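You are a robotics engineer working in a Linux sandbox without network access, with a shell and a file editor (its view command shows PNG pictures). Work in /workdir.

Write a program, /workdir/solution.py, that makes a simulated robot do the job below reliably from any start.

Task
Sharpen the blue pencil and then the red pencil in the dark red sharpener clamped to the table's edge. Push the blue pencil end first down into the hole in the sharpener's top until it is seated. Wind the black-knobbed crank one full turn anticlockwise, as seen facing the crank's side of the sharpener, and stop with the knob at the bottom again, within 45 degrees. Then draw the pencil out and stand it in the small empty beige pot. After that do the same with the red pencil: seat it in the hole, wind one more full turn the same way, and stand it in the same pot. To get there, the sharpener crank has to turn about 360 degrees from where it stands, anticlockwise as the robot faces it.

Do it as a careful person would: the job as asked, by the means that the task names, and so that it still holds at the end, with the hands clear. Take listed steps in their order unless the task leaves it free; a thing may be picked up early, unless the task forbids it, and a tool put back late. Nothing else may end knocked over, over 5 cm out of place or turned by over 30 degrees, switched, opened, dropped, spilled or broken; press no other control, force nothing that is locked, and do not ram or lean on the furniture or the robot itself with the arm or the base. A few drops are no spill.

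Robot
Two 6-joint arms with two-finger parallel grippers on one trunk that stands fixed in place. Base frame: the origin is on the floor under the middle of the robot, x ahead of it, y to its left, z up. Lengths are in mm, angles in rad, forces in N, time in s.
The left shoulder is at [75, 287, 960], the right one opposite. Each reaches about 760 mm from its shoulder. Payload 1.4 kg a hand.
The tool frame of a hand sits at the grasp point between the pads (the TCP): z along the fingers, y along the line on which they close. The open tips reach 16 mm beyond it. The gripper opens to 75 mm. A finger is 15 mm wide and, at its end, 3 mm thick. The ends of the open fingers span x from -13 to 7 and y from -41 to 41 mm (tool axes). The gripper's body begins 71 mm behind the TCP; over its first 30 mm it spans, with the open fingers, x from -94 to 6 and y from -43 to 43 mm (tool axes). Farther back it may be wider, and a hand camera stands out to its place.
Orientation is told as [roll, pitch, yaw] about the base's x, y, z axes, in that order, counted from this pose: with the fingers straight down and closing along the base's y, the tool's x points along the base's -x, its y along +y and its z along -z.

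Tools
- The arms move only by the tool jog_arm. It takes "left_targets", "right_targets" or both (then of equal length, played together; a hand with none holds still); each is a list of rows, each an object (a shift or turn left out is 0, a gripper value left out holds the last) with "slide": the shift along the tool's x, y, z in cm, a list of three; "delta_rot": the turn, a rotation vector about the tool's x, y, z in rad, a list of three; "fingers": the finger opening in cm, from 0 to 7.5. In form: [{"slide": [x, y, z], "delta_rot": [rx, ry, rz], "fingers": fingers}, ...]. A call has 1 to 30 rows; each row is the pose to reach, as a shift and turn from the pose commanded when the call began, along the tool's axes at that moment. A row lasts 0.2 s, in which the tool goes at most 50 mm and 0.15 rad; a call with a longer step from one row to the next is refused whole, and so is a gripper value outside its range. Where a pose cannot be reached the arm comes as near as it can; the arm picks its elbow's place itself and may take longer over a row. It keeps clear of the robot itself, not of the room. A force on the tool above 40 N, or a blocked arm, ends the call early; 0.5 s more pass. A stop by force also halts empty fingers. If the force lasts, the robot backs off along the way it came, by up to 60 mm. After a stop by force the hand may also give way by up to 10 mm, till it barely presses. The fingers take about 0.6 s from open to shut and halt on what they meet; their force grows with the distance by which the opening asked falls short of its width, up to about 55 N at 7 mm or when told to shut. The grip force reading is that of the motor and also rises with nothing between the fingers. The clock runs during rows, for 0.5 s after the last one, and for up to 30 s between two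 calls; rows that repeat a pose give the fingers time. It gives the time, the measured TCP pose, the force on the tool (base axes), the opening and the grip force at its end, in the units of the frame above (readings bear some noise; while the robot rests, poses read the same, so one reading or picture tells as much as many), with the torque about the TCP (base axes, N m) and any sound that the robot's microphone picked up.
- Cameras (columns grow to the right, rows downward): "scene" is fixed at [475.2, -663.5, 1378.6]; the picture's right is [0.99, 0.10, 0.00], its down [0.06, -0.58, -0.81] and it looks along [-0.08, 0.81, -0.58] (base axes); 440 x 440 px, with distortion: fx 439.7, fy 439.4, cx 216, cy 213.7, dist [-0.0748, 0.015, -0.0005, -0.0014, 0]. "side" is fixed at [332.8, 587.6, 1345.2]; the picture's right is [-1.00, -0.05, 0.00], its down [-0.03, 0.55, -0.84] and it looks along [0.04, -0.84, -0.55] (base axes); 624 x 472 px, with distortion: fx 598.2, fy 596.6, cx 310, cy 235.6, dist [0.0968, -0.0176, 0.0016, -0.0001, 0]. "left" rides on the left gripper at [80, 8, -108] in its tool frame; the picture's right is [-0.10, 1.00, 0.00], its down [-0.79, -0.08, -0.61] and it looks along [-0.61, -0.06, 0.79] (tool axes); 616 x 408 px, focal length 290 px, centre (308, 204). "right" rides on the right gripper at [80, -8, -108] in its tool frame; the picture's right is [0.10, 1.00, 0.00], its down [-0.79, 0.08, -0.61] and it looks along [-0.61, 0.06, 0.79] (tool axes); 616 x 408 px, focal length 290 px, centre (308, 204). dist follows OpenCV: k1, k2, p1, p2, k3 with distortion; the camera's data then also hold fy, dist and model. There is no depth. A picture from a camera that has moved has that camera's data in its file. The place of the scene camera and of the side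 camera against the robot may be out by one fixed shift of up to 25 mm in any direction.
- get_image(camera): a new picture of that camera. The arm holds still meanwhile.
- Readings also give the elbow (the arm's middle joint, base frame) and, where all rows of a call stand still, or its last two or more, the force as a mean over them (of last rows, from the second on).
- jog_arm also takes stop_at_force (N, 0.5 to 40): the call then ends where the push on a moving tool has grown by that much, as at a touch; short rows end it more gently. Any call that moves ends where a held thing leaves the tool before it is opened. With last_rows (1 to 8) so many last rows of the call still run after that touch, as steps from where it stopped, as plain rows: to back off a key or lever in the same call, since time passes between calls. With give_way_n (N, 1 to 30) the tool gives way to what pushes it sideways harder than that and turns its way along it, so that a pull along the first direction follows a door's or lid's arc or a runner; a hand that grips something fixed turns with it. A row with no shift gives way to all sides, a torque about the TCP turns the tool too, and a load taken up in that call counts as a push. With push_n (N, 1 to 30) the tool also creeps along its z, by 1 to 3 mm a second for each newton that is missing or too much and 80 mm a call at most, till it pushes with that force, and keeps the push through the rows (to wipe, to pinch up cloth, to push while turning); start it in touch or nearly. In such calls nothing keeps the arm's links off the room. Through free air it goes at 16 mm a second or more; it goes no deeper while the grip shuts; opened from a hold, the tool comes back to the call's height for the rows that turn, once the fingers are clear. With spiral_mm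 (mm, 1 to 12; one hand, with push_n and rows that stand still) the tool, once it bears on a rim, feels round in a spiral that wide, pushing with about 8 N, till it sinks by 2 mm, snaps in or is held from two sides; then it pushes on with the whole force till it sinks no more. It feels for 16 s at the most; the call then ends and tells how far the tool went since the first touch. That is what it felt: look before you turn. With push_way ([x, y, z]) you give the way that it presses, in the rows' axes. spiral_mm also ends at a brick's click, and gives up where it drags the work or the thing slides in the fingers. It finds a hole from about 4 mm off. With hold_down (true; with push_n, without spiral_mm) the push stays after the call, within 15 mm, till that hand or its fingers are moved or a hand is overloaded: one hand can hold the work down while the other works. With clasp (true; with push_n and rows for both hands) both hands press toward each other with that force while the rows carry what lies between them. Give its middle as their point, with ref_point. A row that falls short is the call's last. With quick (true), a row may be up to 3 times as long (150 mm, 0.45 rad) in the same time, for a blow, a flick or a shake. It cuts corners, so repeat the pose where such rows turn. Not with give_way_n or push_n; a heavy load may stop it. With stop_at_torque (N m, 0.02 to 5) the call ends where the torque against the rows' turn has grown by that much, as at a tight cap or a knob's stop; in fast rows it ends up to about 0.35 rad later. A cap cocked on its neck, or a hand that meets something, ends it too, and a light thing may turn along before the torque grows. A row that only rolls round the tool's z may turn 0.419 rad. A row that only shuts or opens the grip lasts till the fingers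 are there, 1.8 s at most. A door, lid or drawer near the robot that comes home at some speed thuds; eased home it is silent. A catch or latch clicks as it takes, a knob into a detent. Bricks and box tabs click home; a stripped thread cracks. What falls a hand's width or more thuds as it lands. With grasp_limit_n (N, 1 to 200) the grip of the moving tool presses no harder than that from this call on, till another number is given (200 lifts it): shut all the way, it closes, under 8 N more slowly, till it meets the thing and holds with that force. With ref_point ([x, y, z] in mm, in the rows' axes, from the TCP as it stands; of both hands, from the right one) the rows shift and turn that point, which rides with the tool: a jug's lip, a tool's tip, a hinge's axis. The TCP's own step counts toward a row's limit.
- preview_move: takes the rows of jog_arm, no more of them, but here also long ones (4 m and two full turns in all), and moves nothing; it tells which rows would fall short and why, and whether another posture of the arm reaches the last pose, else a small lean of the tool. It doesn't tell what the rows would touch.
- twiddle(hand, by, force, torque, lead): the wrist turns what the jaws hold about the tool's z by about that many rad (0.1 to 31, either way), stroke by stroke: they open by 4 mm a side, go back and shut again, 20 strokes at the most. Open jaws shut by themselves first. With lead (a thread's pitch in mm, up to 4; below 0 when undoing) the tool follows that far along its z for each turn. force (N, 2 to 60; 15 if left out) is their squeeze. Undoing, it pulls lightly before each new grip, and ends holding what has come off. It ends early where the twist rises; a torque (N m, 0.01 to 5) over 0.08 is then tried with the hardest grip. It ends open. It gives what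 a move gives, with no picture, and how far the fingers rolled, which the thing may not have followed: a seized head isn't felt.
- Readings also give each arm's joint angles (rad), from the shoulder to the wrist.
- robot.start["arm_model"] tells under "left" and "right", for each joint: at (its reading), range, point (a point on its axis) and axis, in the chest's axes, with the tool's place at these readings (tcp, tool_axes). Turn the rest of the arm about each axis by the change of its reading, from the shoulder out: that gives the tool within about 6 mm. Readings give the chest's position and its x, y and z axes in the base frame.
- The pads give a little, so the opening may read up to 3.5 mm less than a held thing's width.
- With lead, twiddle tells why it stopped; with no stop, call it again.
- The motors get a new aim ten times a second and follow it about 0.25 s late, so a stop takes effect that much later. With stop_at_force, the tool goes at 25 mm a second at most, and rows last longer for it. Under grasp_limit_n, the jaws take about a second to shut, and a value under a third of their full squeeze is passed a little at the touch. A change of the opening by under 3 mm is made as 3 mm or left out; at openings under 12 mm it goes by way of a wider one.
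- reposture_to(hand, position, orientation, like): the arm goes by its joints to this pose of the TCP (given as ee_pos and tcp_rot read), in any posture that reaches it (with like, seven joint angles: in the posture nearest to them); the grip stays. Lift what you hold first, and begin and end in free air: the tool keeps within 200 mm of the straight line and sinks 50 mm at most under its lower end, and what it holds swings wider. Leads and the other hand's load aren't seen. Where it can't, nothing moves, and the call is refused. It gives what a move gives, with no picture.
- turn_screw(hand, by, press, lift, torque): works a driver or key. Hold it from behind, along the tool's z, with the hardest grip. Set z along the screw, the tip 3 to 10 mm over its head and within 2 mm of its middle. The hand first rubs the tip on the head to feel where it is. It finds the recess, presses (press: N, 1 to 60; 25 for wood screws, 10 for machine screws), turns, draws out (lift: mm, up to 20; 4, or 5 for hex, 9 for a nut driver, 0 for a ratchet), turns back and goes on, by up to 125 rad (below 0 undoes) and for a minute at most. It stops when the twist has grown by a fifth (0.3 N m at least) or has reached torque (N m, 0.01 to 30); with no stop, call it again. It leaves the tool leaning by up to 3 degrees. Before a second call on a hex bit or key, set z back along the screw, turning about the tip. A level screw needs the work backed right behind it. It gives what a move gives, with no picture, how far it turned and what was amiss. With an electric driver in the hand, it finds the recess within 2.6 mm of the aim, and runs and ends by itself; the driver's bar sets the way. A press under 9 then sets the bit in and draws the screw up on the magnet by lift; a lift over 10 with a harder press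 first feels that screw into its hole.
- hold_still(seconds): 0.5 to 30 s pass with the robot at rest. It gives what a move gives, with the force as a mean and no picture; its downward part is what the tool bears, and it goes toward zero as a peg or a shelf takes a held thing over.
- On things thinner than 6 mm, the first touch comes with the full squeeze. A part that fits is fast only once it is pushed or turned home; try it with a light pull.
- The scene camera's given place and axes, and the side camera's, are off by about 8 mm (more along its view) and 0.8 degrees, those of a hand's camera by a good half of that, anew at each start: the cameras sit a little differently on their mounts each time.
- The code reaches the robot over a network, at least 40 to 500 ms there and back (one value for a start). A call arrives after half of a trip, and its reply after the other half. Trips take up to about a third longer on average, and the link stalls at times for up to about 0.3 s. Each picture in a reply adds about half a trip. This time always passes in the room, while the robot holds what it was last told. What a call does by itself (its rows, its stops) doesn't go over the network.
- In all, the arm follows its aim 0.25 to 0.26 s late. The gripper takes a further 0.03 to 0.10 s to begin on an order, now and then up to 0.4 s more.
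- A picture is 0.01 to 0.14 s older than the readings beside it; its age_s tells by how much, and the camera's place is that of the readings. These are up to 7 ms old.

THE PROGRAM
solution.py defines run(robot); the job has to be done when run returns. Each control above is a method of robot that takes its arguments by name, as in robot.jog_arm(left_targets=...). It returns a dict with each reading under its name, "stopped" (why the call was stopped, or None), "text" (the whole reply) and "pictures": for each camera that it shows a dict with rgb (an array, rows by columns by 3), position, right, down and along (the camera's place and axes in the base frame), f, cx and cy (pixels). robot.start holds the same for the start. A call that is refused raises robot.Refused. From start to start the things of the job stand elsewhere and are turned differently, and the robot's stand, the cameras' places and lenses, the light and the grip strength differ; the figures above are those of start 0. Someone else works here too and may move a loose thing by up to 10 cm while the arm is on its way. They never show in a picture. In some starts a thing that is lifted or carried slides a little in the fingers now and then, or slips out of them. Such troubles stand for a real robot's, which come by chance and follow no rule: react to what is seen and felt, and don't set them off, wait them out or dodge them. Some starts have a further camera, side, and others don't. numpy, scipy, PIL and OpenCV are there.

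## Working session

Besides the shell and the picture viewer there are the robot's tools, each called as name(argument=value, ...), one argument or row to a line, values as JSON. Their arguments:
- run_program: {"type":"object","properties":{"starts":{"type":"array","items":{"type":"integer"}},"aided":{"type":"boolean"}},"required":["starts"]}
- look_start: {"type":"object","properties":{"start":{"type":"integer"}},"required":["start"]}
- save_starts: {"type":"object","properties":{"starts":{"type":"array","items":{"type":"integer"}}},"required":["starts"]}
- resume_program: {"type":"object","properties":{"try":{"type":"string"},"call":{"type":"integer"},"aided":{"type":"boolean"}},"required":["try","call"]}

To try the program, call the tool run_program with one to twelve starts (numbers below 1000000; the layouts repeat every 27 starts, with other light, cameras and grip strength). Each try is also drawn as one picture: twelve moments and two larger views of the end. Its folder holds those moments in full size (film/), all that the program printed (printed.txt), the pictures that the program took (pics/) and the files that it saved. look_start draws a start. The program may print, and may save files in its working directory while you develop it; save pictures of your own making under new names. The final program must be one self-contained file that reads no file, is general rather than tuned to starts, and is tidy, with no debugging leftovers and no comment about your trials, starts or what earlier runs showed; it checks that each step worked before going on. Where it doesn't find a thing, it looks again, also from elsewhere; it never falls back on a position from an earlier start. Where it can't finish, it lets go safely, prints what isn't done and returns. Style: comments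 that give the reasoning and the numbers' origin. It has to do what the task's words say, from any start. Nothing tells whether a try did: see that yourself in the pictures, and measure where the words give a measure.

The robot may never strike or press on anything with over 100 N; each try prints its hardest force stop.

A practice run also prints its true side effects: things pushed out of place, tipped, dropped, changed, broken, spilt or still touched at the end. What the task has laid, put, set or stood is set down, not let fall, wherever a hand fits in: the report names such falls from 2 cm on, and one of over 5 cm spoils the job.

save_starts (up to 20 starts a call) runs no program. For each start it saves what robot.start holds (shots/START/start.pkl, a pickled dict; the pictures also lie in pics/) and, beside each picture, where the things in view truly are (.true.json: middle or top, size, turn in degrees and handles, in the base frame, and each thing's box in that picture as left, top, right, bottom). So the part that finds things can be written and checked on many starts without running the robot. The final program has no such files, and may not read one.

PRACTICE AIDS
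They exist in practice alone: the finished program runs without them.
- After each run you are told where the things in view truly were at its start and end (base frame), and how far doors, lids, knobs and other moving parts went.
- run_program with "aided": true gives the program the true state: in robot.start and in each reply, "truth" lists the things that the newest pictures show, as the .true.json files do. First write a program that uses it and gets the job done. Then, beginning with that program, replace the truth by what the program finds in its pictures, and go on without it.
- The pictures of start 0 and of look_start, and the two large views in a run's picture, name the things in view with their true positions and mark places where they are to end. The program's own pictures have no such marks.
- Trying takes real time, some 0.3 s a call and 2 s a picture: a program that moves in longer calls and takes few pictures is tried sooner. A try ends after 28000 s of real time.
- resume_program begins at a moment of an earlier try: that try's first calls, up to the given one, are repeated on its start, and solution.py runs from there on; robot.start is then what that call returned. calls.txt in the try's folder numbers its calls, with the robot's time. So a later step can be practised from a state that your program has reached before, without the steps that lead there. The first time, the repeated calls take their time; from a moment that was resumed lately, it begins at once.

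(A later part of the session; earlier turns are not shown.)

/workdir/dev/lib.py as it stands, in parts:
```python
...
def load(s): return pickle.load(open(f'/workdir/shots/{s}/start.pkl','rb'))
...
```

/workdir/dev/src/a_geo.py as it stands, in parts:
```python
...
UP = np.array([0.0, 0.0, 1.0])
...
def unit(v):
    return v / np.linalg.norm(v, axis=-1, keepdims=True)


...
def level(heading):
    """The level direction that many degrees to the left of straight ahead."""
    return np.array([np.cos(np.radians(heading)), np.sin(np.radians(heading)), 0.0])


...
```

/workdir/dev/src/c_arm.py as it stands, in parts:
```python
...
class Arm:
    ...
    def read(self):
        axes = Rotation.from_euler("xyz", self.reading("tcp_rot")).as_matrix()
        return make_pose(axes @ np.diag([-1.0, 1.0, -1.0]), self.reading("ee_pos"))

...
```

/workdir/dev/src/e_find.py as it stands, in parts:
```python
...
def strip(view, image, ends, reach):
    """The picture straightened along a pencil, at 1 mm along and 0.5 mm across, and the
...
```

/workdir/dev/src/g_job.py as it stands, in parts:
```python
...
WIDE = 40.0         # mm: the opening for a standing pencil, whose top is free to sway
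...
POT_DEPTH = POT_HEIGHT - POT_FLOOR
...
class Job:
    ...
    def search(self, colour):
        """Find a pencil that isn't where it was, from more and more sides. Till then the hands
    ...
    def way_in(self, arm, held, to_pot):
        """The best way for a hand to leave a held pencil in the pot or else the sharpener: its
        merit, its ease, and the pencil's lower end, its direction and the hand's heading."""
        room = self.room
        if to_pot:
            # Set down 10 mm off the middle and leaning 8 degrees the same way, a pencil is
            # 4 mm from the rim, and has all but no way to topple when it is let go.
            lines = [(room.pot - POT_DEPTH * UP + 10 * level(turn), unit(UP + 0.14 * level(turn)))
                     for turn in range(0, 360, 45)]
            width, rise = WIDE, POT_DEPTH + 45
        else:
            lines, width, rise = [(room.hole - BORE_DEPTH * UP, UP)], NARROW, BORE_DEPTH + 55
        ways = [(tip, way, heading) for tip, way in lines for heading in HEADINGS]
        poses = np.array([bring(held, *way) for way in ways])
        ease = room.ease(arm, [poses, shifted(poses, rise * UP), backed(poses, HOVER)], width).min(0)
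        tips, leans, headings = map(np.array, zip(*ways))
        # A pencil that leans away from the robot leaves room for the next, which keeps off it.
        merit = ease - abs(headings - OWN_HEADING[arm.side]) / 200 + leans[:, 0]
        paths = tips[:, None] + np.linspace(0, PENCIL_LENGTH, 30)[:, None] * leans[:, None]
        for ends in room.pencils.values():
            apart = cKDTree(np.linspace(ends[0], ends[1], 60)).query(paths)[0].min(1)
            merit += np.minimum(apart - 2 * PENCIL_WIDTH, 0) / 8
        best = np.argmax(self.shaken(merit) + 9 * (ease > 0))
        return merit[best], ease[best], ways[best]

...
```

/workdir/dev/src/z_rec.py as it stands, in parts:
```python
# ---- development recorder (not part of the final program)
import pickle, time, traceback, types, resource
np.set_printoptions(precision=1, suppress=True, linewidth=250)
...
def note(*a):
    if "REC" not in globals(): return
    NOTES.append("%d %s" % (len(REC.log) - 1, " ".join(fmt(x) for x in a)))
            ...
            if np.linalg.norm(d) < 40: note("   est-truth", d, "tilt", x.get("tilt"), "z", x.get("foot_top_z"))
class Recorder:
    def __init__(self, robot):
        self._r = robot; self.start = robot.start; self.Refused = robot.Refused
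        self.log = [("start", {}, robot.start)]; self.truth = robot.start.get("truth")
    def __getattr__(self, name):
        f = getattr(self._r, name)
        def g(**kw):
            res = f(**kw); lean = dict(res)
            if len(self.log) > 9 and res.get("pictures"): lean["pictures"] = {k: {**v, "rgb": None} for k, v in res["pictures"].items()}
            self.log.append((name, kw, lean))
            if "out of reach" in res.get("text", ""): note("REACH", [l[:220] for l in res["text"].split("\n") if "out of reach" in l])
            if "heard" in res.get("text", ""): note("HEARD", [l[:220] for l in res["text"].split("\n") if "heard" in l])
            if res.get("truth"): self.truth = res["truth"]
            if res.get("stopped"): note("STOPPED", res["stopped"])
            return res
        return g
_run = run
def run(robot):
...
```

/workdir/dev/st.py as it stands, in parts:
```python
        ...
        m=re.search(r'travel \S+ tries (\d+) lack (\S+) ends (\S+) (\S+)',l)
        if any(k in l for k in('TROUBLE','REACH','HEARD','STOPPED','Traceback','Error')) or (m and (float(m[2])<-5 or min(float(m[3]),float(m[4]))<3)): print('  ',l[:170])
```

View /workdir/dev/v.png

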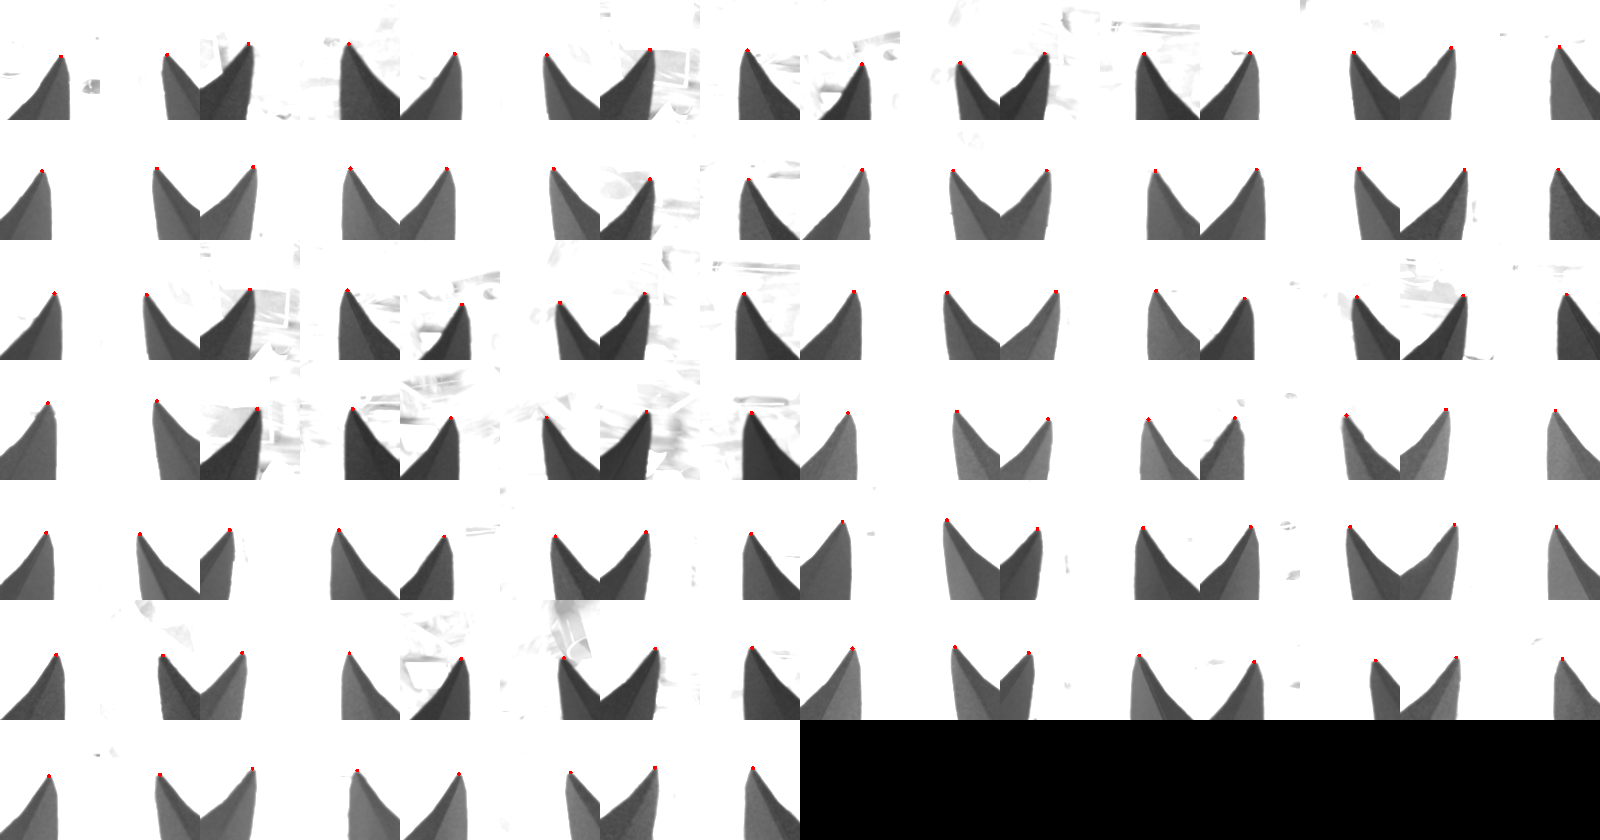

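save_starts(
  starts=[1001,2002,3003,4004,5005,60006,70007,80008,900009,123456],
)

```text
shots/1001: start.pkl, pics/000_scene.true.json, pics/000_right.true.json, pics/000_left.true.json, pics/000_side.true.json
shots/2002: start.pkl, pics/000_scene.true.json, pics/000_right.true.json, pics/000_left.true.json, pics/000_side.true.json
shots/3003: start.pkl, pics/000_scene.true.json, pics/000_right.true.json, pics/000_left.true.json, pics/000_side.true.json
shots/4004: start.pkl, pics/000_scene.true.json, pics/000_right.true.json, pics/000_left.true.json, pics/000_side.true.json
shots/5005: start.pkl, pics/000_scene.true.json, pics/000_right.true.json, pics/000_left.true.json, pics/000_side.true.json
shots/60006: start.pkl, pics/000_scene.true.json, pics/000_right.true.json, pics/000_left.true.json, pics/000_side.true.json
shots/70007: start.pkl, pics/000_scene.true.json, pics/000_right.true.json, pics/000_left.true.json, pics/000_side.true.json
shots/80008: start.pkl, pics/000_scene.true.json, pics/000_right.true.json, pics/000_left.true.json, pics/000_side.true.json
shots/900009: start.pkl, pics/000_scene.true.json, pics/000_right.true.json, pics/000_left.true.json, pics/000_side.true.json
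shots/123456: start.pkl, pics/000_scene.true.json, pics/000_right.true.json, pics/000_left.true.json, pics/000_side.true.json
```

```bash
cd /workdir/dev; cat > pot.py <<'EOF'
import glob,re,pickle,numpy as np,sys
np.set_printoptions(precision=0,suppress=True,linewidth=200)
for d in sorted(glob.glob('/workdir/runs/'+sys.argv[1])):
    try: L=open(d+'/notes.txt').read().split('\n');log=pickle.load(open(d+'/log.pkl','rb'))
    except Exception: continue
    P=np.array([x for x in log[0][2]['truth'] if x['name']=='brush pot'][0]['centre'])
    for k,l in enumerate(L):
        if re.match(r'\d+    down -1 ',l) and re.match(r'\d+    down -1 ',L[k-1]):
            i=int(l.split()[0]);out=[]
            for j in (i-2,i,i+1,i+2,i+7):
                tr=log[min(j,len(log)-1)][2].get('truth') or []
                ps=[x for x in tr if 'pencil' in x['name'] and np.linalg.norm((np.array(x['centre'])-P)[:2])<45]
                out.append(' '.join('%d/%d'%(min(x['tilt'],180-x['tilt']),x['foot_top_z'][0]) for x in ps))
            w=log[i][1];side='left' if 'left_targets' in w else 'right'
            jump=np.array(log[i+1][2][side+'_ee_pos'])-log[i][2][side+'_ee_pos']
            print(d[18:],side[0],' | '.join(out),'  ',l.split('down -1')[1][:45],'rot',np.degrees(log[i][2][side+'_tcp_rot']))
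EOF
python3 pot.py "01[1-3]_*"; python3 - <<'EOF'
import pickle
log=pickle.load(open('/workdir/runs/013_start47/log.pkl','rb'))
print([x for x in log[-1][2]['truth'] if 'pencil' in x['name'] or 'pot' in x['name'] or 'hole' in x['name']])
EOF
```

```text
start28 r 8/761 | 8/757 | 9/756 | 9/756 | 9/756     [0.0 0.0 -0.7] lag 2.41 [-6.0 -3.0 1.8] 6.0 rot [ 85. -80. -44.]
start28 l 9/756 8/756 | 9/756 8/756 | 9/756 35/755 | 9/756 35/755 | 9/756 35/755     [-0.1 -0.2 0.7] lag 6.0 [-9.7 1.4 2.1] 6.0 rot [  0. -81. -61.]
start31 r 9/762 | 9/756 | 9/756 | 9/756 | 9/756     [0.4 -1.2 1.4] lag 9.5 [-1.1 -1.3 2.6] 5.4 rot [-13. -80. -19.]
start31 r 9/756 8/768 | 9/756 8/756 | 9/756 10/756 | 9/756 10/756 | 9/756 10/756     [3.1 1.1 -0.6] lag 9.9 [6.9 -0.1 2.4] 5.8 rot [ 32. -76.  29.]
start32 r 8/767 | 8/762 | 11/756 | 11/756 | 11/756     [0.3 0.1 0.0] lag 7.2 [0.7 0.0 1.2] 6.3 rot [  9. -38.  33.]
start32 l 11/756 9/758 | 11/756 9/756 | 11/756 35/755 | 11/756 35/755 | 11/756 35/755     [2.6 -2.0 1.7] lag 12.3 [1.5 -0.6 3.3] 5.8 rot [-18. -53. -28.]
start48 l 9/756 | 8/756 | 19/755 | 35/755 | 35/755     [1.7 -2.0 2.8] lag 7.5 [-5.1 2.7 3.8] 6.6 rot [-96. -82.  54.]
start48 l 35/755 7/756 | 35/755 7/756 | 35/755 13/756 | 35/755 13/756 | 35/755 13/756     [-0.8 0.1 0.3] lag 7.0 [-4.0 3.0 2.5] 6.1 rot [-11. -85. -30.]
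start38 r 8/762 | 8/756 | 35/756 | 35/756 | 35/756     [0.5 0.4 -0.1] lag 8.5 [2.8 1.5 2.9] 5.9 rot [ -6. -39.  43.]
start38 r 35/756 9/761 | 35/756 9/756 | 35/756 11/756 | 35/756 11/756 | 35/756 11/756     [0.8 -0.3 -0.2] lag 7.5 [0.7 0.1 1.9] 6.6 rot [-10. -43.  65.]
start39 r 8/761 | 8/757 | 11/756 | 11/756 | 11/756     [-0.0 0.1 -0.8] lag 9.8 [-0.7 -0.2 1.9] 5.9 rot [ 10. -69.  32.]
start39 r 11/756 8/759 | 11/756 8/756 | 11/756 14/756 | 11/756 14/756 | 11/756 14/756     [-0.3 -0.0 -0.1] lag 7.8 [-0.3 -0.6 2.3] 6.4 rot [ -4. -69.  45.]
start40 r 7/761 | 7/757 | 13/756 | 13/756 | 13/756     [-0.1 -0.1 0.1] lag 5.7 [-0.8 -0.3 1.5] 6.4 rot [  6. -38.  37.]
start40 l 13/756 9/770 | 13/756 9/760 | 13/756 11/756 | 13/756 11/756 | 13/756 11/756     [0.3 -0.8 -1.2] lag 3.3 [1.1 -1.3 1.1] 6.2 rot [  0. -38. -52.]
start41 r 8/761 | 9/756 | 10/756 | 10/756 | 10/756     [6.7 1.6 1.4] lag 13.7 [6.5 3.0 3.0] 5.8 rot [ -1. -58.  10.]
start41 r 10/756 8/756 | 10/756 9/756 | 10/756 18/756 | 10/756 35/756 | 10/756 35/756     [1.2 0.6 3.0] lag 14.4 [2.6 1.4 2.7] 6.5 rot [ -7. -54.  23.]
start42 r 8/757 | 8/756 | 14/756 | 14/756 | 14/756     [0.7 0.3 0.5] lag 8.6 [1.0 0.0 2.7] 5.7 rot [ -7. -39.  45.]
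start42 l 14/756 8/763 | 14/756 8/759 | 14/756 15/756 | 14/756 15/756 | 14/756 15/756     [0.1 -0.0 0.2] lag 10.3 [-0.2 0.5 1.6] 6.1 rot [  8. -64. -47.]
start43 l 7/762 | 8/756 | 14/756 | 14/756 | 14/756     [1.4 -0.7 0.6] lag 10.8 [4.2 -2.5 0.9] 6.0 rot [-22. -76.  -9.]
start43 r 14/756 9/759 | 14/756 9/756 | 14/756 11/756 | 14/756 11/756 | 14/756 11/756     [0.3 1.3 -0.4] lag 6.4 [-0.8 0.2 2.5] 6.6 rot [ -8. -47.  47.]
start44 r 7/758 | 7/756 | 11/756 | 11/756 | 11/756     [3.6 2.2 1.8] lag 12.6 [6.1 3.1 3.0] 5.9 rot [ -3. -57.  44.]
start44 l 11/756 8/760 | 11/756 9/756 | 11/756 13/756 | 11/756 13/756 | 11/756 13/756     [0.5 -1.6 0.1] lag 9.9 [1.5 -0.6 2.4] 6.1 rot [ 19. -59. -66.]
start45 r 8/760 | 8/756 | 11/756 | 11/756 | 11/756     [0.5 0.2 0.1] lag 8.0 [0.7 0.5 2.3] 6.7 rot [  7. -47.  37.]
start45 l 11/756 8/759 | 11/756 8/756 | 11/756 14/756 | 11/756 14/756 | 11/756 14/756     [2.3 -1.3 1.0] lag 10.6 [2.8 -0.4 3.3] 5.8 rot [ -9. -50. -33.]
start46 r 7/765 | 7/759 | 35/755 | 35/755 | 35/755     [-0.5 -0.2 -1.7] lag 3.8 [1.5 0.4 1.5] 5.9 rot [  9. -38.  32.]
start46 l 35/755 8/766 | 35/755 8/763 | 35/755 26/755 | 35/755 27/755 | 35/755 27/755     [0.1 -0.4 -0.1] lag 7.8 [-0.3 -0.3 1.0] 5.9 rot [-10. -55. -44.]
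start47 r 8/760 | 8/756 | 10/756 | 10/756 | 10/756     [0.2 -0.1 0.2] lag 10.7 [-0.1 0.8 1.6] 6.6 rot [  4. -68.  38.]
start47 r 10/756 9/759 | 10/756 9/756 | 10/756 35/756 | 10/756 35/756 | 10/756 35/756     [2.2 0.7 1.4] lag 11.0 [1.4 0.0 2.8] 6.8 rot [ -6. -53.  47.]
start49 l 8/758 | 8/756 | 14/756 | 14/756 | 14/756     [0.7 0.2 1.1] lag 10.5 [-3.7 1.2 2.7] 6.1 rot [-82. -80.  33.]
start49 r 14/756 8/762 | 14/756 8/757 | 14/756 19/756 | 14/756 19/756 | 14/756 19/756     [0.2 0.2 -0.8] lag 8.3 [1.4 -0.2 2.7] 6.8 rot [  6. -69.  36.]
start50 r 8/758 | 8/756 | 10/756 | 10/756 | 10/756     [1.8 1.4 1.8] lag 13.0 [2.1 1.2 3.3] 6.1 rot [  8. -57.  35.]
start50 r 10/756 8/760 | 10/756 8/756 | 10/756 9/756 | 10/756 9/756 | 10/756 9/756     [0.2 0.6 -0.1] lag 9.0 [0.3 -0.2 2.3] 6.5 rot [  9. -54.  35.]
start51 r 7/760 | 7/756 | 14/756 | 14/756 | 14/756     [0.4 0.1 -0.4] lag 6.6 [0.5 0.9 2.2] 5.9 rot [  2. -44.  40.]
start51 r 14/756 8/761 | 14/756 8/757 | 14/756 17/756 | 14/756 17/756 | 14/756 17/756     [0.5 0.1 -1.3] lag 4.1 [0.4 0.2 0.8] 6.2 rot [-15. -52.  83.]
start52 r 8/761 | 8/756 | 10/756 | 10/756 | 10/756     [-0.3 -0.2 1.2] lag 12.3 [-3.1 -0.9 1.7] 6.6 rot [ 16. -59.  28.]
start52 l 10/756 8/759 | 10/756 8/756 | 10/756 12/756 | 10/756 12/756 | 10/756 12/756     [0.0 0.3 0.4] lag 10.1 [-2.4 1.5 1.4] 5.9 rot [-14. -65. -38.]
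start53 r 8/758 | 8/756 | 10/756 | 10/756 | 10/756     [2.3 0.4 1.9] lag 13.7 [0.4 0.4 2.6] 6.6 rot [ -6. -66.  28.]
start53 r 10/756 10/760 | 10/756 10/757 | 10/756 14/756 | 10/756 14/756 | 10/756 14/756     [0.3 -0.7 0.8] lag 9.2 [0.8 0.0 2.5] 6.0 rot [ -7. -69.  28.]
[{'name': 'new colour pencil', 'centre': [649.0, -39.0, 843.0], 'size': [7.0, 8.0, 175.0], 'yaw': -70.0, 'tilt': 170, 'foot_top_z': [756.0, 930.0]}, {'name': 'sharpener hole', 'top': [480.0, 75.0, 812.0], 'size': [11.0, 11.0], 'yaw': 180.0}, {'name': 'brush pot', 'centre': [622.0, -37.0, 790.0], 'size': [66.0, 66.0, 80.0], 'yaw': -43.0, 'tilt': 0, 'foot_top_z': [750.0, 830.0]}, {'name': 'new colour pencil', 'centre': [603.0, -52.0, 830.0], 'size': [7.0, 8.0, 175.0], 'yaw': 47.0, 'tilt': 35, 'foot_top_z': [756.0, 904.0]}]
```

```bash
cd /workdir/dev; cat > pot2.py <<'EOF'
import glob,re,pickle,numpy as np,sys
np.set_printoptions(precision=0,suppress=True,linewidth=200)
R=[]
for d in sorted(glob.glob('/workdir/runs/'+sys.argv[1])):
    try: L=open(d+'/notes.txt').read().split('\n');log=pickle.load(open(d+'/log.pkl','rb'))
    except Exception: continue
    for k,l in enumerate(L):
        if re.match(r'\d+ +(release|down -1 )',l) and not re.match(r'\d+ +(release|down -1 |down -6)',L[k+1]):
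            i=int(l.split()[0]);tr=log[i][2]['truth']
            P=np.array([x for x in tr if x['name']=='brush pot'][0]['centre'])
            def near(j): return [x for x in log[j][2]['truth'] if 'pencil' in x['name'] and np.linalg.norm((np.array(x['centre'])-P)[:2])<45]
            lv=[m for m in L[:k] if ' leave ' in m][-1];way=np.array(re.findall(r'\[([^\[\]]*)\]',lv)[1].split(),float)[:2];way/=np.linalg.norm(way)+1e-9
            f=lambda x:np.array(x['centre'])[:2]-P[:2]
            a=max(near(i),key=lambda x:f(x)@way);ia=near(i).index(a)
            if len(near(i+2))<=ia: continue
            b=near(i+2)[ia];w=log[i][1];side='left' if 'left_targets' in w else 'right'
            jump=np.array(log[i+1][2][side+'_ee_pos'])-log[i][2][side+'_ee_pos']
            hd=float(lv.split()[-1].strip(']'));rel=(np.degrees(np.arctan2(way[1],way[0]))-hd+180)%360-180
            R.append((min(b['tilt'],180-b['tilt']),'%s %s r %.0f foot %d along %.0f across %.0f rel %4.0f jump %s after dir %.0f'%(d[18:],side[0],np.linalg.norm(f(a)),a['foot_top_z'][0],f(a)@way,np.cross(way,f(a)),rel,np.round(jump,1),np.degrees(np.arctan2(np.cross(way,f(b)),f(b)@way)))))
for r in sorted(R): print(*r)
EOF
python3 pot2.py "01[1-3]_*" 2>&1 | grep -v -i -e deprec -e R.append
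```

```text
9 start28 r r 25 foot 757 along 25 across 1 rel  -85 jump [-0.  0.  0.] after dir 3
9 start31 r r 26 foot 756 along 26 across -3 rel  120 jump [1. 0. 2.] after dir -7
9 start50 r r 25 foot 756 along 25 across 2 rel -130 jump [ 0. -0. -0.] after dir 6
10 start31 r r 24 foot 756 along 24 across 4 rel -105 jump [-0.  1.  1.] after dir 9
10 start41 r r 26 foot 756 along 25 across -3 rel   35 jump [-1. -1. -2.] after dir -6
10 start47 r r 25 foot 756 along 25 across -1 rel  -40 jump [0. 0. 0.] after dir -4
10 start50 r r 25 foot 756 along 25 across 0 rel  -40 jump [-1. -2. -3.] after dir 0
10 start52 r r 23 foot 756 along 23 across -1 rel  -85 jump [ 0.  0. -2.] after dir -2
10 start53 r r 24 foot 756 along 24 across -3 rel   25 jump [ 0.  0. -0.] after dir -6
11 start32 r r 25 foot 762 along 25 across 0 rel  -40 jump [-0. -0. -1.] after dir 2
11 start38 r r 23 foot 756 along 23 across 2 rel   75 jump [-0.  0. -0.] after dir 6
11 start39 r r 24 foot 757 along 24 across -1 rel  -40 jump [ 0. -0. -0.] after dir 0
11 start40 l r 23 foot 760 along 23 across 0 rel -175 jump [ 0.  0. -0.] after dir -2
11 start43 r r 24 foot 756 along 24 across 0 rel  140 jump [ 0. -0. -0.] after dir 0
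11 start44 r r 23 foot 756 along 23 across -1 rel    5 jump [-0.  1.  1.] after dir -1
11 start45 r r 23 foot 756 along 23 across -1 rel  -85 jump [0. 0. 0.] after dir -3
12 start52 l r 23 foot 756 along 23 across 0 rel  140 jump [ 0.  0. -0.] after dir 4
13 start40 r r 22 foot 757 along 22 across -2 rel  -40 jump [-0.  0. -0.] after dir -8
13 start44 l r 23 foot 756 along 23 across 3 rel  -85 jump [ 0.  0. -1.] after dir 1
13 start48 l r 21 foot 756 along 21 across 0 rel  175 jump [0. 1. 1.] after dir 0
14 start39 r r 23 foot 756 along 23 across 1 rel -175 jump [-0.  0.  0.] after dir -7
14 start42 r r 21 foot 756 along 21 across -2 rel   50 jump [0. 0. 0.] after dir -4
14 start43 l r 20 foot 756 along 20 across -1 rel  120 jump [-0. -0. -0.] after dir -2
14 start45 l r 22 foot 756 along 22 across -1 rel  130 jump [0. 0. 0.] after dir 15
14 start49 l r 22 foot 756 along 22 across 1 rel   95 jump [-0. -0. -0.] after dir -4
14 start51 r r 20 foot 756 along 20 across -2 rel  -40 jump [0. 0. 0.] after dir -10
14 start53 r r 24 foot 757 along 24 across 2 rel  160 jump [ 0. -1. -1.] after dir 6
15 start42 l r 22 foot 759 along 22 across -2 rel -140 jump [ 0.  0. -1.] after dir -8
17 start51 r r 22 foot 757 along 22 across 1 rel  155 jump [-0.  0.  0.] after dir 4
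19 start49 r r 23 foot 757 along 23 across 1 rel -175 jump [ 0. -0. -0.] after dir 0
27 start46 l r 24 foot 763 along 24 across 0 rel  140 jump [-1. -0. -1.] after dir 8
35 start28 l r 20 foot 756 along 20 across -1 rel  150 jump [ 0. -0.  0.] after dir 9
35 start32 l r 22 foot 756 along 22 across -2 rel  130 jump [-2.  1. -3.] after dir 17
35 start38 r r 21 foot 756 along 21 across 0 rel   50 jump [ 0.  0. -0.] after dir -7
35 start41 r r 20 foot 756 along 20 across 0 rel  115 jump [ 0. -1. -4.] after dir 28
35 start46 r r 22 foot 759 along 22 across -2 rel  -40 jump [-0. -0. -0.] after dir 0
35 start47 r r 22 foot 756 along 22 across 1 rel -175 jump [-0.  0. -0.] after dir -7
35 start48 l r 22 foot 756 along 22 across -4 rel   85 jump [1. 1. 1.] after dir -10
```

```bash
cd /workdir/dev; python3 - <<'EOF'
p='src/g_job.py';s=open(p).read()
old=s[s.index("            # Set down 10 mm off the middle"):s.index("            width, rise = WIDE, POT_DEPTH + 45")]
new='''            # Set down 15 mm off the middle and leaning 7 degrees the same way, a pencil all but
            # rests on the rim. If it toppled against it, the jolt could make its end skid.
            lines = [(room.pot - POT_DEPTH * UP + 15 * level(turn), unit(UP + 0.12 * level(turn)))
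                     for turn in range(0, 360, 45)]
'''
s=s.replace(old,new);open(p,'w').write(s)
p='src/z_rec.py';s=open(p).read()
s=s.replace("import pickle, time,","import os, re, inspect, pickle, time,")
s=s.replace('''        self._r = robot; self.start = robot.start; self.Refused = robot.Refused
''','''        self._r = robot; self.start = robot.start; self.Refused = robot.Refused
        m = re.search(r"start(\\d+)", os.getcwd()); NOTES.append("0 cwd " + os.getcwd())
        self.fault = dict(FAULTS.get(int(m[1]) if m else -1, {})); self.count = {}
        if self.fault.get("noside"):
            robot.start["pictures"].pop("side", None)
''')
s=s.replace('''        def g(**kw):
''','''        def g(**kw):
            stack = [fr.function for fr in inspect.stack(0)]
            for need, nth, frac in self.fault.get("drop", []):
                rows = kw.get("left_targets") or kw.get("right_targets")
                if name == "jog_arm" and stack[2:2 + len(need)] == list(need):
                    self.count[need, nth] = self.count.get((need, nth), 0) + 1
                    if self.count[need, nth] == nth:
                        k = int(frac * len(rows)); note("INJECT drop", need, k, len(rows))
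                        rows[k:] = [dict(rows[k], fingers=w) for w in (2.0, 2.0, 2.0, 0, 0, 0, 0)][:30 - k]
                        res = f(**kw); res["stopped"] = "the held thing left the tool"; self.log.append((name, kw, res)); return res
''')
s=s.replace("class Recorder:",'''FAULTS = eval(open("/workdir/dev/faults.txt").read()) if False else FAULTS_HERE
_map_room = Job.map_room
def map_room(self, views):
    _map_room(self, views)
    self.room.pot = self.room.pot + REC.fault.get("potshift", 0)
Job.map_room = map_room
class Recorder:''').replace('eval(open("/workdir/dev/faults.txt").read()) if False else ','')
open(p,'w').write(s)
EOF
cat > mk.sh <<'EOF'
#!/bin/bash
cd /workdir/dev/src; cat a_geo.py b_view.py c_arm.py d_table.py e_find.py f_room.py g_job.py y_faults.py z_rec.py > /workdir/solution.py; python3 -m py_compile /workdir/solution.py
EOF
cat > src/y_faults.py <<'EOF'
DRAW = ("move", "close_on", "draw"); LIFT = ("move", "close_on", "pick"); CARRY = ("move", "travel", "hover")
FAULTS_HERE = {
    54: dict(noside=True), 55: dict(noside=True, potshift=np.array([60, -70, 0])),
    56: dict(noside=True, drop=[(DRAW, 1, 0.3)]),
    57: dict(drop=[(DRAW, 1, 0.9)]),
    58: dict(drop=[(CARRY, 1, 0.35)], potshift=np.array([-50, 40, 0])),
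    59: dict(drop=[(CARRY, 2, 0.5)]),
    60: dict(drop=[(CARRY, 3, 0.6)]),
    61: dict(drop=[(CARRY, 4, 0.95)]),
}
EOF
./mk.sh; sed -i "s/'TROUBLE','REACH'/'TROUBLE','INJECT','found','REACH'/" st.py
```

```text
(no output)
```

run_program(
  starts=[54,55,56,57,58,59,60,61],
  aided=true,
)

```text
start 54: the program ran to its end; ended at 512 s after 308 calls; force stops 0; side effects: none; picture: runs/015_start54/film.png
truly, at the start (base frame, mm): new colour pencil middle [449.0, -34.0, 753.0], turned -146.0 degrees; sharpener hole top [530.0, 25.0, 812.0], turned 180.0 degrees; sharpener crank middle [474.0, 25.0, 780.0], turned to 0.0 degrees (shut -7200.0, open 7200.0); brush pot middle [675.0, -122.0, 790.0], turned -64.0 degrees; new colour pencil middle [394.0, -133.0, 753.0], turned -59.0 degrees; ink pad lid middle [400.0, -300.0, 760.0], turned to 180.0 degrees (shut 0.0, open 180.0); ink pad middle [475.0, -300.0, 756.0], turned 180.0 degrees; glue pump middle [620.0, -294.0, 916.0], slid to -0.0 (shut 0.0, open 13.0); shavings drawer middle [530.0, 19.0, 763.0], slid to 0.0 (shut 0.0, open 50.0); glue pump bottle middle [620.0, -280.0, 817.0], turned 0.0 degrees
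truly, at the end (base frame, mm): new colour pencil middle [653.0, -114.0, 830.0], turned -7.0 degrees; sharpener hole top [530.0, 25.0, 812.0], turned 180.0 degrees; sharpener crank middle [474.0, 24.0, 780.0], turned to 721.0 degrees (shut -7200.0, open 7200.0); brush pot middle [676.0, -120.0, 790.0], turned -68.0 degrees; new colour pencil middle [699.0, -112.0, 831.0], turned -111.0 degrees; ink pad lid middle [400.0, -300.0, 760.0], turned to 180.0 degrees (shut 0.0, open 180.0); glue pump middle [620.0, -294.0, 916.0], slid to -0.0 (shut 0.0, open 13.0); ink pad middle [475.0, -300.0, 756.0], turned 180.0 degrees; glue pump bottle middle [620.0, -280.0, 817.0], turned 0.0 degrees; sponge middle [420.0, -500.0, 766.0]; shavings drawer middle [530.0, 19.0, 763.0], slid to 0.0 (shut 0.0, open 50.0); rubber stamp middle [630.0, -520.0, 788.0], turned -170.0 degrees
truly, parts that move: sharpener crank turns from -7200 (shut) to 7200 (open) degrees: 0 at the start, -1.4 to 721 on the way, 721 at the end; ink pad lid turns from 0 (shut) to 180 (open) degrees: 180 at the start, 180 to 180 on the way, 180 at the end; glue pump slides from 0 (shut) to 13 (open) mm: -0 at the start, -0 to -0 on the way, -0 at the end; shavings drawer slides from 0 (shut) to 50 (open) mm: 0 at the start, 0 to 0 on the way, 0 at the end; dryer switch slides from 0 (shut) to 9 (open) mm: 0 at the start, 0 to 0 on the way, 0 at the end; glue gun trigger slides from 0 (shut) to 13 (open) mm: -0 at the start, -0 to -0 on the way, -0 at the end
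The blue pencil is sharpened and stands in the pot.
The red pencil is sharpened and stands in the pot.

start 55: the program ran to its end; ended at 510 s after 312 calls; force stops 0; side effects: none; picture: runs/015_start55/film.png
truly, at the start (base frame, mm): new colour pencil middle [449.0, 66.0, 753.0], turned -146.0 degrees; sharpener hole top [530.0, 125.0, 812.0], turned 180.0 degrees; sharpener crank middle [474.0, 125.0, 780.0], turned to 0.0 degrees (shut -7200.0, open 7200.0); brush pot middle [678.0, 41.0, 790.0], turned -1.0 degrees; new colour pencil middle [394.0, -33.0, 753.0], turned -59.0 degrees; ink pad lid middle [400.0, -200.0, 760.0], turned to 180.0 degrees (shut 0.0, open 180.0); shavings drawer middle [530.0, 119.0, 763.0], slid to 0.0 (shut 0.0, open 50.0); ink pad middle [475.0, -200.0, 756.0], turned 180.0 degrees; glue pump middle [620.0, -194.0, 916.0], slid to -0.0 (shut 0.0, open 13.0); glue pump bottle middle [620.0, -180.0, 817.0], turned 0.0 degrees
truly, at the end (base frame, mm): new colour pencil middle [650.0, 41.0, 842.0], turned -31.0 degrees; sharpener hole top [530.0, 125.0, 812.0], turned 180.0 degrees; sharpener crank middle [474.0, 125.0, 780.0], turned to 720.3 degrees (shut -7200.0, open 7200.0); brush pot middle [678.0, 41.0, 790.0], turned -1.0 degrees; new colour pencil middle [697.0, 59.0, 843.0], turned 30.0 degrees; ink pad lid middle [400.0, -200.0, 760.0], turned to 180.0 degrees (shut 0.0, open 180.0); glue pump middle [620.0, -194.0, 916.0], slid to -0.0 (shut 0.0, open 13.0); sponge middle [420.0, -400.0, 766.0]; ink pad middle [475.0, -200.0, 756.0], turned 180.0 degrees; shavings drawer middle [530.0, 119.0, 763.0], slid to 0.0 (shut 0.0, open 50.0); glue pump bottle middle [620.0, -180.0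, 817.0], turned 0.0 degrees; rubber stamp middle [630.0, -420.0, 788.0], turned -170.0 degrees
truly, parts that move: sharpener crank turns from -7200 (shut) to 7200 (open) degrees: 0 at the start, 0 to 720.3 on the way, 720.3 at the end; ink pad lid turns from 0 (shut) to 180 (open) degrees: 180 at the start, 180 to 180 on the way, 180 at the end; shavings drawer slides from 0 (shut) to 50 (open) mm: 0 at the start, 0 to 0 on the way, 0 at the end; glue pump slides from 0 (shut) to 13 (open) mm: -0 at the start, -0 to -0 on the way, -0 at the end; dryer switch slides from 0 (shut) to 9 (open) mm: 0 at the start, 0 to 0 on the way, 0 at the end; glue gun trigger slides from 0 (shut) to 13 (open) mm: -0 at the start, -0 to -0 on the way, -0 at the end
Trying again: the pot has been moved.
The blue pencil is sharpened and stands in the pot.
The red pencil is sharpened and stands in the pot.

start 56: the program ran to its end; ended at 455 s after 321 calls; force stops 0; side effects: none; picture: runs/015_start56/film.png
truly, at the start (base frame, mm): new colour pencil middle [399.0, 16.0, 753.0], turned -146.0 degrees; sharpener hole top [480.0, 75.0, 812.0], turned -180.0 degrees; sharpener crank middle [424.0, 75.0, 780.0], turned to 0.0 degrees (shut -7200.0, open 7200.0); brush pot middle [576.0, 7.0, 790.0], turned -122.0 degrees; new colour pencil middle [344.0, -83.0, 753.0], turned -59.0 degrees; ink pad lid middle [350.0, -250.0, 760.0], turned to 180.0 degrees (shut 0.0, open 180.0); shavings drawer middle [480.0, 70.0, 763.0], slid to 0.0 (shut 0.0, open 50.0); ink pad middle [425.0, -250.0, 756.0], turned -180.0 degrees; glue pump middle [570.0, -244.0, 916.0], slid to -0.0 (shut 0.0, open 13.0); glue pump bottle middle [570.0, -230.0, 817.0],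 turned 0.0 degrees
truly, at the end (base frame, mm): new colour pencil middle [578.0, 33.0, 843.0], turned -62.0 degrees; sharpener hole top [480.0, 75.0, 812.0], turned -180.0 degrees; sharpener crank middle [424.0, 75.0, 780.0], turned to 720.5 degrees (shut -7200.0, open 7200.0); brush pot middle [576.0, 7.0, 790.0], turned -122.0 degrees; new colour pencil middle [576.0, -19.0, 843.0], turned -167.0 degrees; glue pump middle [570.0, -244.0, 916.0], slid to -0.0 (shut 0.0, open 13.0); ink pad lid middle [350.0, -250.0, 760.0], turned to 180.0 degrees (shut 0.0, open 180.0); ink pad middle [425.0, -250.0, 756.0], turned -180.0 degrees; glue pump bottle middle [570.0, -230.0, 817.0], turned 0.0 degrees; sponge middle [370.0, -450.0, 766.0]; shavings drawer middle [480.0, 70.0, 763.0], slid to 0.0 (shut 0.0, open 50.0); rubber stamp middle [580.0, -470.0, 788.0], turned -170.0 degrees
truly, parts that move: sharpener crank turns from -7200 (shut) to 7200 (open) degrees: 0 at the start, 0 to 720.5 on the way, 720.5 at the end; ink pad lid turns from 0 (shut) to 180 (open) degrees: 180 at the start, 180 to 180 on the way, 180 at the end; shavings drawer slides from 0 (shut) to 50 (open) mm: 0 at the start, 0 to 0 on the way, 0 at the end; glue pump slides from 0 (shut) to 13 (open) mm: -0 at the start, -0 to -0 on the way, -0 at the end; dryer switch slides from 0 (shut) to 9 (open) mm: 0 at the start, 0 to 0 on the way, 0 at the end
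Trying again: the pencil slipped out of the fingers.
The blue pencil is sharpened and stands in the pot.
The red pencil is sharpened and stands in the pot.

start 57: the program ran to its end; ended at 428 s after 326 calls; force stops 0; side effects: none; picture: runs/015_start57/film.png
truly, at the start (base frame, mm): new colour pencil middle [399.0, -34.0, 753.0], turned -146.0 degrees; sharpener hole top [480.0, 25.0, 812.0], turned 180.0 degrees; sharpener crank middle [424.0, 25.0, 780.0], turned to 0.0 degrees (shut -7200.0, open 7200.0); brush pot middle [489.0, -133.0, 790.0], turned 66.0 degrees; new colour pencil middle [344.0, -133.0, 753.0], turned -59.0 degrees; ink pad lid middle [350.0, -300.0, 760.0], turned to 180.0 degrees (shut 0.0, open 180.0); shavings drawer middle [480.0, 19.0, 763.0], slid to 0.0 (shut 0.0, open 50.0); ink pad middle [425.0, -300.0, 756.0], turned 180.0 degrees; glue pump middle [570.0, -294.0, 916.0], slid to -0.0 (shut 0.0, open 13.0); glue pump bottle middle [570.0, -280.0, 817.0], turned 0.0 degrees
truly, at the end (base frame, mm): new colour pencil middle [515.0, -135.0, 843.0], turned -99.0 degrees; sharpener hole top [480.0, 25.0, 812.0], turned 180.0 degrees; sharpener crank middle [424.0, 25.0, 780.0], turned to 719.2 degrees (shut -7200.0, open 7200.0); brush pot middle [489.0, -133.0, 790.0], turned 66.0 degrees; new colour pencil middle [487.0, -106.0, 843.0], turned 39.0 degrees; glue pump middle [570.0, -294.0, 916.0], slid to -0.0 (shut 0.0, open 13.0); ink pad lid middle [350.0, -300.0, 760.0], turned to 180.0 degrees (shut 0.0, open 180.0); ink pad middle [425.0, -300.0, 756.0], turned 180.0 degrees; glue pump bottle middle [570.0, -280.0, 817.0], turned 0.0 degrees; sponge middle [370.0, -500.0,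 766.0]; shavings drawer middle [480.0, 19.0, 763.0], slid to 0.0 (shut 0.0, open 50.0); rubber stamp middle [580.0, -520.0, 788.0], turned -170.0 degrees
truly, parts that move: sharpener crank turns from -7200 (shut) to 7200 (open) degrees: 0 at the start, -0.1 to 719.2 on the way, 719.2 at the end; ink pad lid turns from 0 (shut) to 180 (open) degrees: 180 at the start, 180 to 180 on the way, 180 at the end; shavings drawer slides from 0 (shut) to 50 (open) mm: 0 at the start, 0 to 0 on the way, 0 at the end; glue pump slides from 0 (shut) to 13 (open) mm: -0 at the start, -0 to -0 on the way, -0 at the end; dryer switch slides from 0 (shut) to 9 (open) mm: 0 at the start, 0 to 0 on the way, 0 at the end
The blue pencil is sharpened and stands in the pot.
The red pencil is sharpened and stands in the pot.

start 58: the program ran to its end; ended at 574 s after 339 calls; force stops 0; side effects: none; picture: runs/015_start58/film.png
truly, at the start (base frame, mm): new colour pencil middle [399.0, 66.0, 753.0], turned -146.0 degrees; sharpener hole top [480.0, 125.0, 812.0], turned 180.0 degrees; sharpener crank middle [424.0, 125.0, 780.0], turned to 0.0 degrees (shut -7200.0, open 7200.0); brush pot middle [685.0, -143.0, 790.0], turned -112.0 degrees; new colour pencil middle [344.0, -33.0, 753.0], turned -59.0 degrees; ink pad lid middle [350.0, -200.0, 760.0], turned to 180.0 degrees (shut 0.0, open 180.0); shavings drawer middle [480.0, 119.0, 763.0], slid to 0.0 (shut 0.0, open 50.0); ink pad middle [425.0, -200.0, 756.0], turned 180.0 degrees; glue pump middle [570.0, -194.0, 916.0], slid to -0.0 (shut 0.0, open 13.0); glue pump bottle middle [570.0, -180.0, 817.0], turned 0.0 degrees; sponge middle [370.0, -400.0, 766.0]
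truly, at the end (base frame, mm): new colour pencil middle [664.0, -126.0, 843.0], turned -23.0 degrees; sharpener hole top [480.0, 125.0, 812.0], turned 180.0 degrees; sharpener crank middle [424.0, 124.0, 780.0], turned to 722.1 degrees (shut -7200.0, open 7200.0); brush pot middle [685.0, -143.0, 790.0], turned -112.0 degrees; new colour pencil middle [702.0, -162.0, 843.0], turned 36.0 degrees; glue pump middle [570.0, -194.0, 916.0], slid to -0.0 (shut 0.0, open 13.0); ink pad lid middle [350.0, -200.0, 760.0], turned to 180.0 degrees (shut 0.0, open 180.0); ink pad middle [425.0, -200.0, 756.0], turned 180.0 degrees; sponge middle [370.0, -400.0, 766.0]; glue pump bottle middle [570.0, -180.0, 817.0], turned 0.0 degrees; shavings drawer middle [480.0, 119.0, 763.0], slid to 0.0 (shut 0.0, open 50.0); rubber stamp middle [580.0, -420.0, 788.0], turned -170.0 degrees; plywood offcut middle [685.0, -400.0, 751.0], turned -94.0 degrees
truly, parts that move: sharpener crank turns from -7200 (shut) to 7200 (open) degrees: 0 at the start, 0 to 722.1 on the way, 722.1 at the end; ink pad lid turns from 0 (shut) to 180 (open) degrees: 180 at the start, 180 to 180 on the way, 180 at the end; shavings drawer slides from 0 (shut) to 50 (open) mm: 0 at the start, 0 to 0 on the way, 0 at the end; glue pump slides from 0 (shut) to 13 (open) mm: -0 at the start, -0 to -0 on the way, -0 at the end; dryer switch slides from 0 (shut) to 9 (open) mm: 0 at the start, 0 to 0 on the way, 0 at the end
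Trying again: the pot has been moved.
The blue pencil is sharpened and stands in the pot.
The red pencil is sharpened and stands in the pot.

start 59: the program ran to its end; ended at 501 s after 345 calls; force stops 0; side effects: none; picture: runs/015_start59/film.png
truly, at the start (base frame, mm): new colour pencil middle [399.0, -34.0, 753.0], turned -146.0 degrees; sharpener hole top [480.0, 25.0, 812.0], turned 180.0 degrees; sharpener crank middle [424.0, 25.0, 780.0], turned to 0.0 degrees (shut -7200.0, open 7200.0); brush pot middle [513.0, -116.0, 790.0], turned -98.0 degrees; new colour pencil middle [344.0, -133.0, 753.0], turned -59.0 degrees; ink pad lid middle [350.0, -300.0, 760.0], turned to 180.0 degrees (shut 0.0, open 180.0); glue pump middle [570.0, -294.0, 916.0], slid to -0.0 (shut 0.0, open 13.0); ink pad middle [425.0, -300.0, 756.0], turned 180.0 degrees; shavings drawer middle [480.0, 19.0, 763.0], slid to 0.0 (shut 0.0, open 50.0); glue pump bottle middle [570.0, -280.0, 817.0], turned 0.0 degrees; sponge middle [370.0, -500.0, 766.0]
truly, at the end (base frame, mm): new colour pencil middle [522.0, -171.0, 843.0], turned -101.0 degrees; sharpener hole top [480.0, 25.0, 812.0], turned 180.0 degrees; sharpener crank middle [424.0, 25.0, 780.0], turned to 718.9 degrees (shut -7200.0, open 7200.0); brush pot middle [502.0, -189.0, 790.0], turned -85.0 degrees; new colour pencil middle [484.0, -208.0, 843.0], turned 73.0 degrees; glue pump middle [570.0, -294.0, 916.0], slid to -0.0 (shut 0.0, open 13.0); ink pad lid middle [350.0, -300.0, 760.0], turned to 180.0 degrees (shut 0.0, open 180.0); ink pad middle [425.0, -300.0, 756.0], turned 180.0 degrees; glue pump bottle middle [570.0, -280.0, 817.0], turned 0.0 degrees; sponge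 middle [370.0, -500.0, 766.0]; shavings drawer middle [480.0, 19.0, 763.0], slid to 0.0 (shut 0.0, open 50.0); rubber stamp middle [580.0, -520.0, 788.0], turned -170.0 degrees
truly, parts that move: sharpener crank turns from -7200 (shut) to 7200 (open) degrees: 0 at the start, 0 to 718.9 on the way, 718.9 at the end; ink pad lid turns from 0 (shut) to 180 (open) degrees: 180 at the start, 180 to 180 on the way, 180 at the end; glue pump slides from 0 (shut) to 13 (open) mm: -0 at the start, -0 to -0 on the way, -0 at the end; shavings drawer slides from 0 (shut) to 50 (open) mm: 0 at the start, 0 to 0 on the way, 0 at the end; dryer switch slides from 0 (shut) to 9 (open) mm: 0 at the start, 0 to 0 on the way, 0 at the end
Trying again: the fingers missed the blue pencil.
The blue pencil is sharpened and stands in the pot.
The red pencil is sharpened and stands in the pot.

start 60: the program ran to its end; ended at 449 s after 324 calls; force stops 0; side effects: none; picture: runs/015_start60/film.png
truly, at the start (base frame, mm): new colour pencil middle [399.0, 16.0, 753.0], turned -146.0 degrees; sharpener hole top [480.0, 75.0, 812.0], turned 180.0 degrees; sharpener crank middle [424.0, 75.0, 780.0], turned to 0.0 degrees (shut -7200.0, open 7200.0); brush pot middle [479.0, -19.0, 790.0], turned -53.0 degrees; new colour pencil middle [344.0, -83.0, 753.0], turned -59.0 degrees; ink pad lid middle [350.0, -250.0, 760.0], turned to 180.0 degrees (shut 0.0, open 180.0); shavings drawer middle [480.0, 69.0, 763.0], slid to 0.0 (shut 0.0, open 50.0); ink pad middle [425.0, -250.0, 756.0], turned 180.0 degrees; glue pump middle [570.0, -244.0, 916.0], slid to -0.0 (shut 0.0, open 13.0); glue pump bottle middle [570.0, -230.0, 817.0], turned 0.0 degrees
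truly, at the end (base frame, mm): new colour pencil middle [506.0, -18.0, 843.0], turned 10.0 degrees; sharpener hole top [480.0, 75.0, 812.0], turned 180.0 degrees; sharpener crank middle [424.0, 75.0, 780.0], turned to 719.9 degrees (shut -7200.0, open 7200.0); brush pot middle [479.0, -19.0, 790.0], turned -53.0 degrees; new colour pencil middle [478.0, 7.0, 843.0], turned 49.0 degrees; glue pump middle [570.0, -244.0, 916.0], slid to -0.0 (shut 0.0, open 13.0); ink pad lid middle [350.0, -250.0, 760.0], turned to 180.0 degrees (shut 0.0, open 180.0); ink pad middle [425.0, -250.0, 756.0], turned 180.0 degrees; glue pump bottle middle [570.0, -230.0, 817.0], turned 0.0 degrees; sponge middle [370.0, -450.0, 766.0]; shavings drawer middle [480.0, 69.0, 763.0], slid to 0.0 (shut 0.0, open 50.0); rubber stamp middle [580.0, -470.0, 788.0], turned -170.0 degrees
truly, parts that move: sharpener crank turns from -7200 (shut) to 7200 (open) degrees: 0 at the start, 0 to 719.9 on the way, 719.9 at the end; ink pad lid turns from 0 (shut) to 180 (open) degrees: 180 at the start, 180 to 180 on the way, 180 at the end; shavings drawer slides from 0 (shut) to 50 (open) mm: 0 at the start, 0 to 0 on the way, 0 at the end; glue pump slides from 0 (shut) to 13 (open) mm: -0 at the start, -0 to -0 on the way, -0 at the end; dryer switch slides from 0 (shut) to 9 (open) mm: 0 at the start, 0 to 0 on the way, 0 at the end
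The blue pencil is sharpened and stands in the pot.
The red pencil is sharpened and stands in the pot.

start 61: the program ran to its end; ended at 438 s after 325 calls; force stops 0; side effects: none; picture: runs/015_start61/film.png
truly, at the start (base frame, mm): new colour pencil middle [399.0, 16.0, 753.0], turned -146.0 degrees; sharpener hole top [480.0, 75.0, 812.0], turned 180.0 degrees; sharpener crank middle [424.0, 75.0, 780.0], turned to 0.0 degrees (shut -7200.0, open 7200.0); brush pot middle [599.0, 1.0, 790.0], turned -146.0 degrees; new colour pencil middle [344.0, -83.0, 753.0], turned -59.0 degrees; ink pad lid middle [350.0, -250.0, 760.0], turned to 180.0 degrees (shut 0.0, open 180.0); shavings drawer middle [480.0, 69.0, 763.0], slid to 0.0 (shut 0.0, open 50.0); ink pad middle [425.0, -250.0, 756.0], turned 180.0 degrees; glue pump middle [570.0, -244.0, 916.0], slid to -0.0 (shut 0.0, open 13.0); glue pump bottle middle [570.0, -230.0, 817.0], turned 0.0 degrees
truly, at the end (base frame, mm): new colour pencil middle [618.0, -18.0, 843.0], turned -82.0 degrees; sharpener hole top [480.0, 75.0, 812.0], turned 180.0 degrees; sharpener crank middle [424.0, 75.0, 780.0], turned to 719.6 degrees (shut -7200.0, open 7200.0); brush pot middle [599.0, 1.0, 790.0], turned -146.0 degrees; new colour pencil middle [579.0, 19.0, 843.0], turned 41.0 degrees; glue pump middle [570.0, -244.0, 916.0], slid to -0.0 (shut 0.0, open 13.0); ink pad lid middle [350.0, -250.0, 760.0], turned to 180.0 degrees (shut 0.0, open 180.0); ink pad middle [425.0, -250.0, 756.0], turned 180.0 degrees; glue pump bottle middle [570.0, -230.0, 817.0], turned 0.0 degrees; sponge middle [370.0, -450.0, 766.0]; shavings drawer middle [480.0, 69.0, 763.0], slid to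 0.0 (shut 0.0, open 50.0); rubber stamp middle [580.0, -470.0, 788.0], turned -170.0 degrees
truly, parts that move: sharpener crank turns from -7200 (shut) to 7200 (open) degrees: 0 at the start, 0 to 719.6 on the way, 719.6 at the end; ink pad lid turns from 0 (shut) to 180 (open) degrees: 180 at the start, 180 to 180 on the way, 180 at the end; shavings drawer slides from 0 (shut) to 50 (open) mm: 0 at the start, 0 to 0 on the way, 0 at the end; glue pump slides from 0 (shut) to 13 (open) mm: -0 at the start, -0 to -0 on the way, -0 at the end; dryer switch slides from 0 (shut) to 9 (open) mm: 0 at the start, 0 to 0 on the way, 0 at the end; glue gun trigger slides from 0 (shut) to 13 (open) mm: -0 at the start, -0 to -0 on the way, -0 at the end
The blue pencil is sharpened and stands in the pot.
The red pencil is sharpened and stands in the pot.
```

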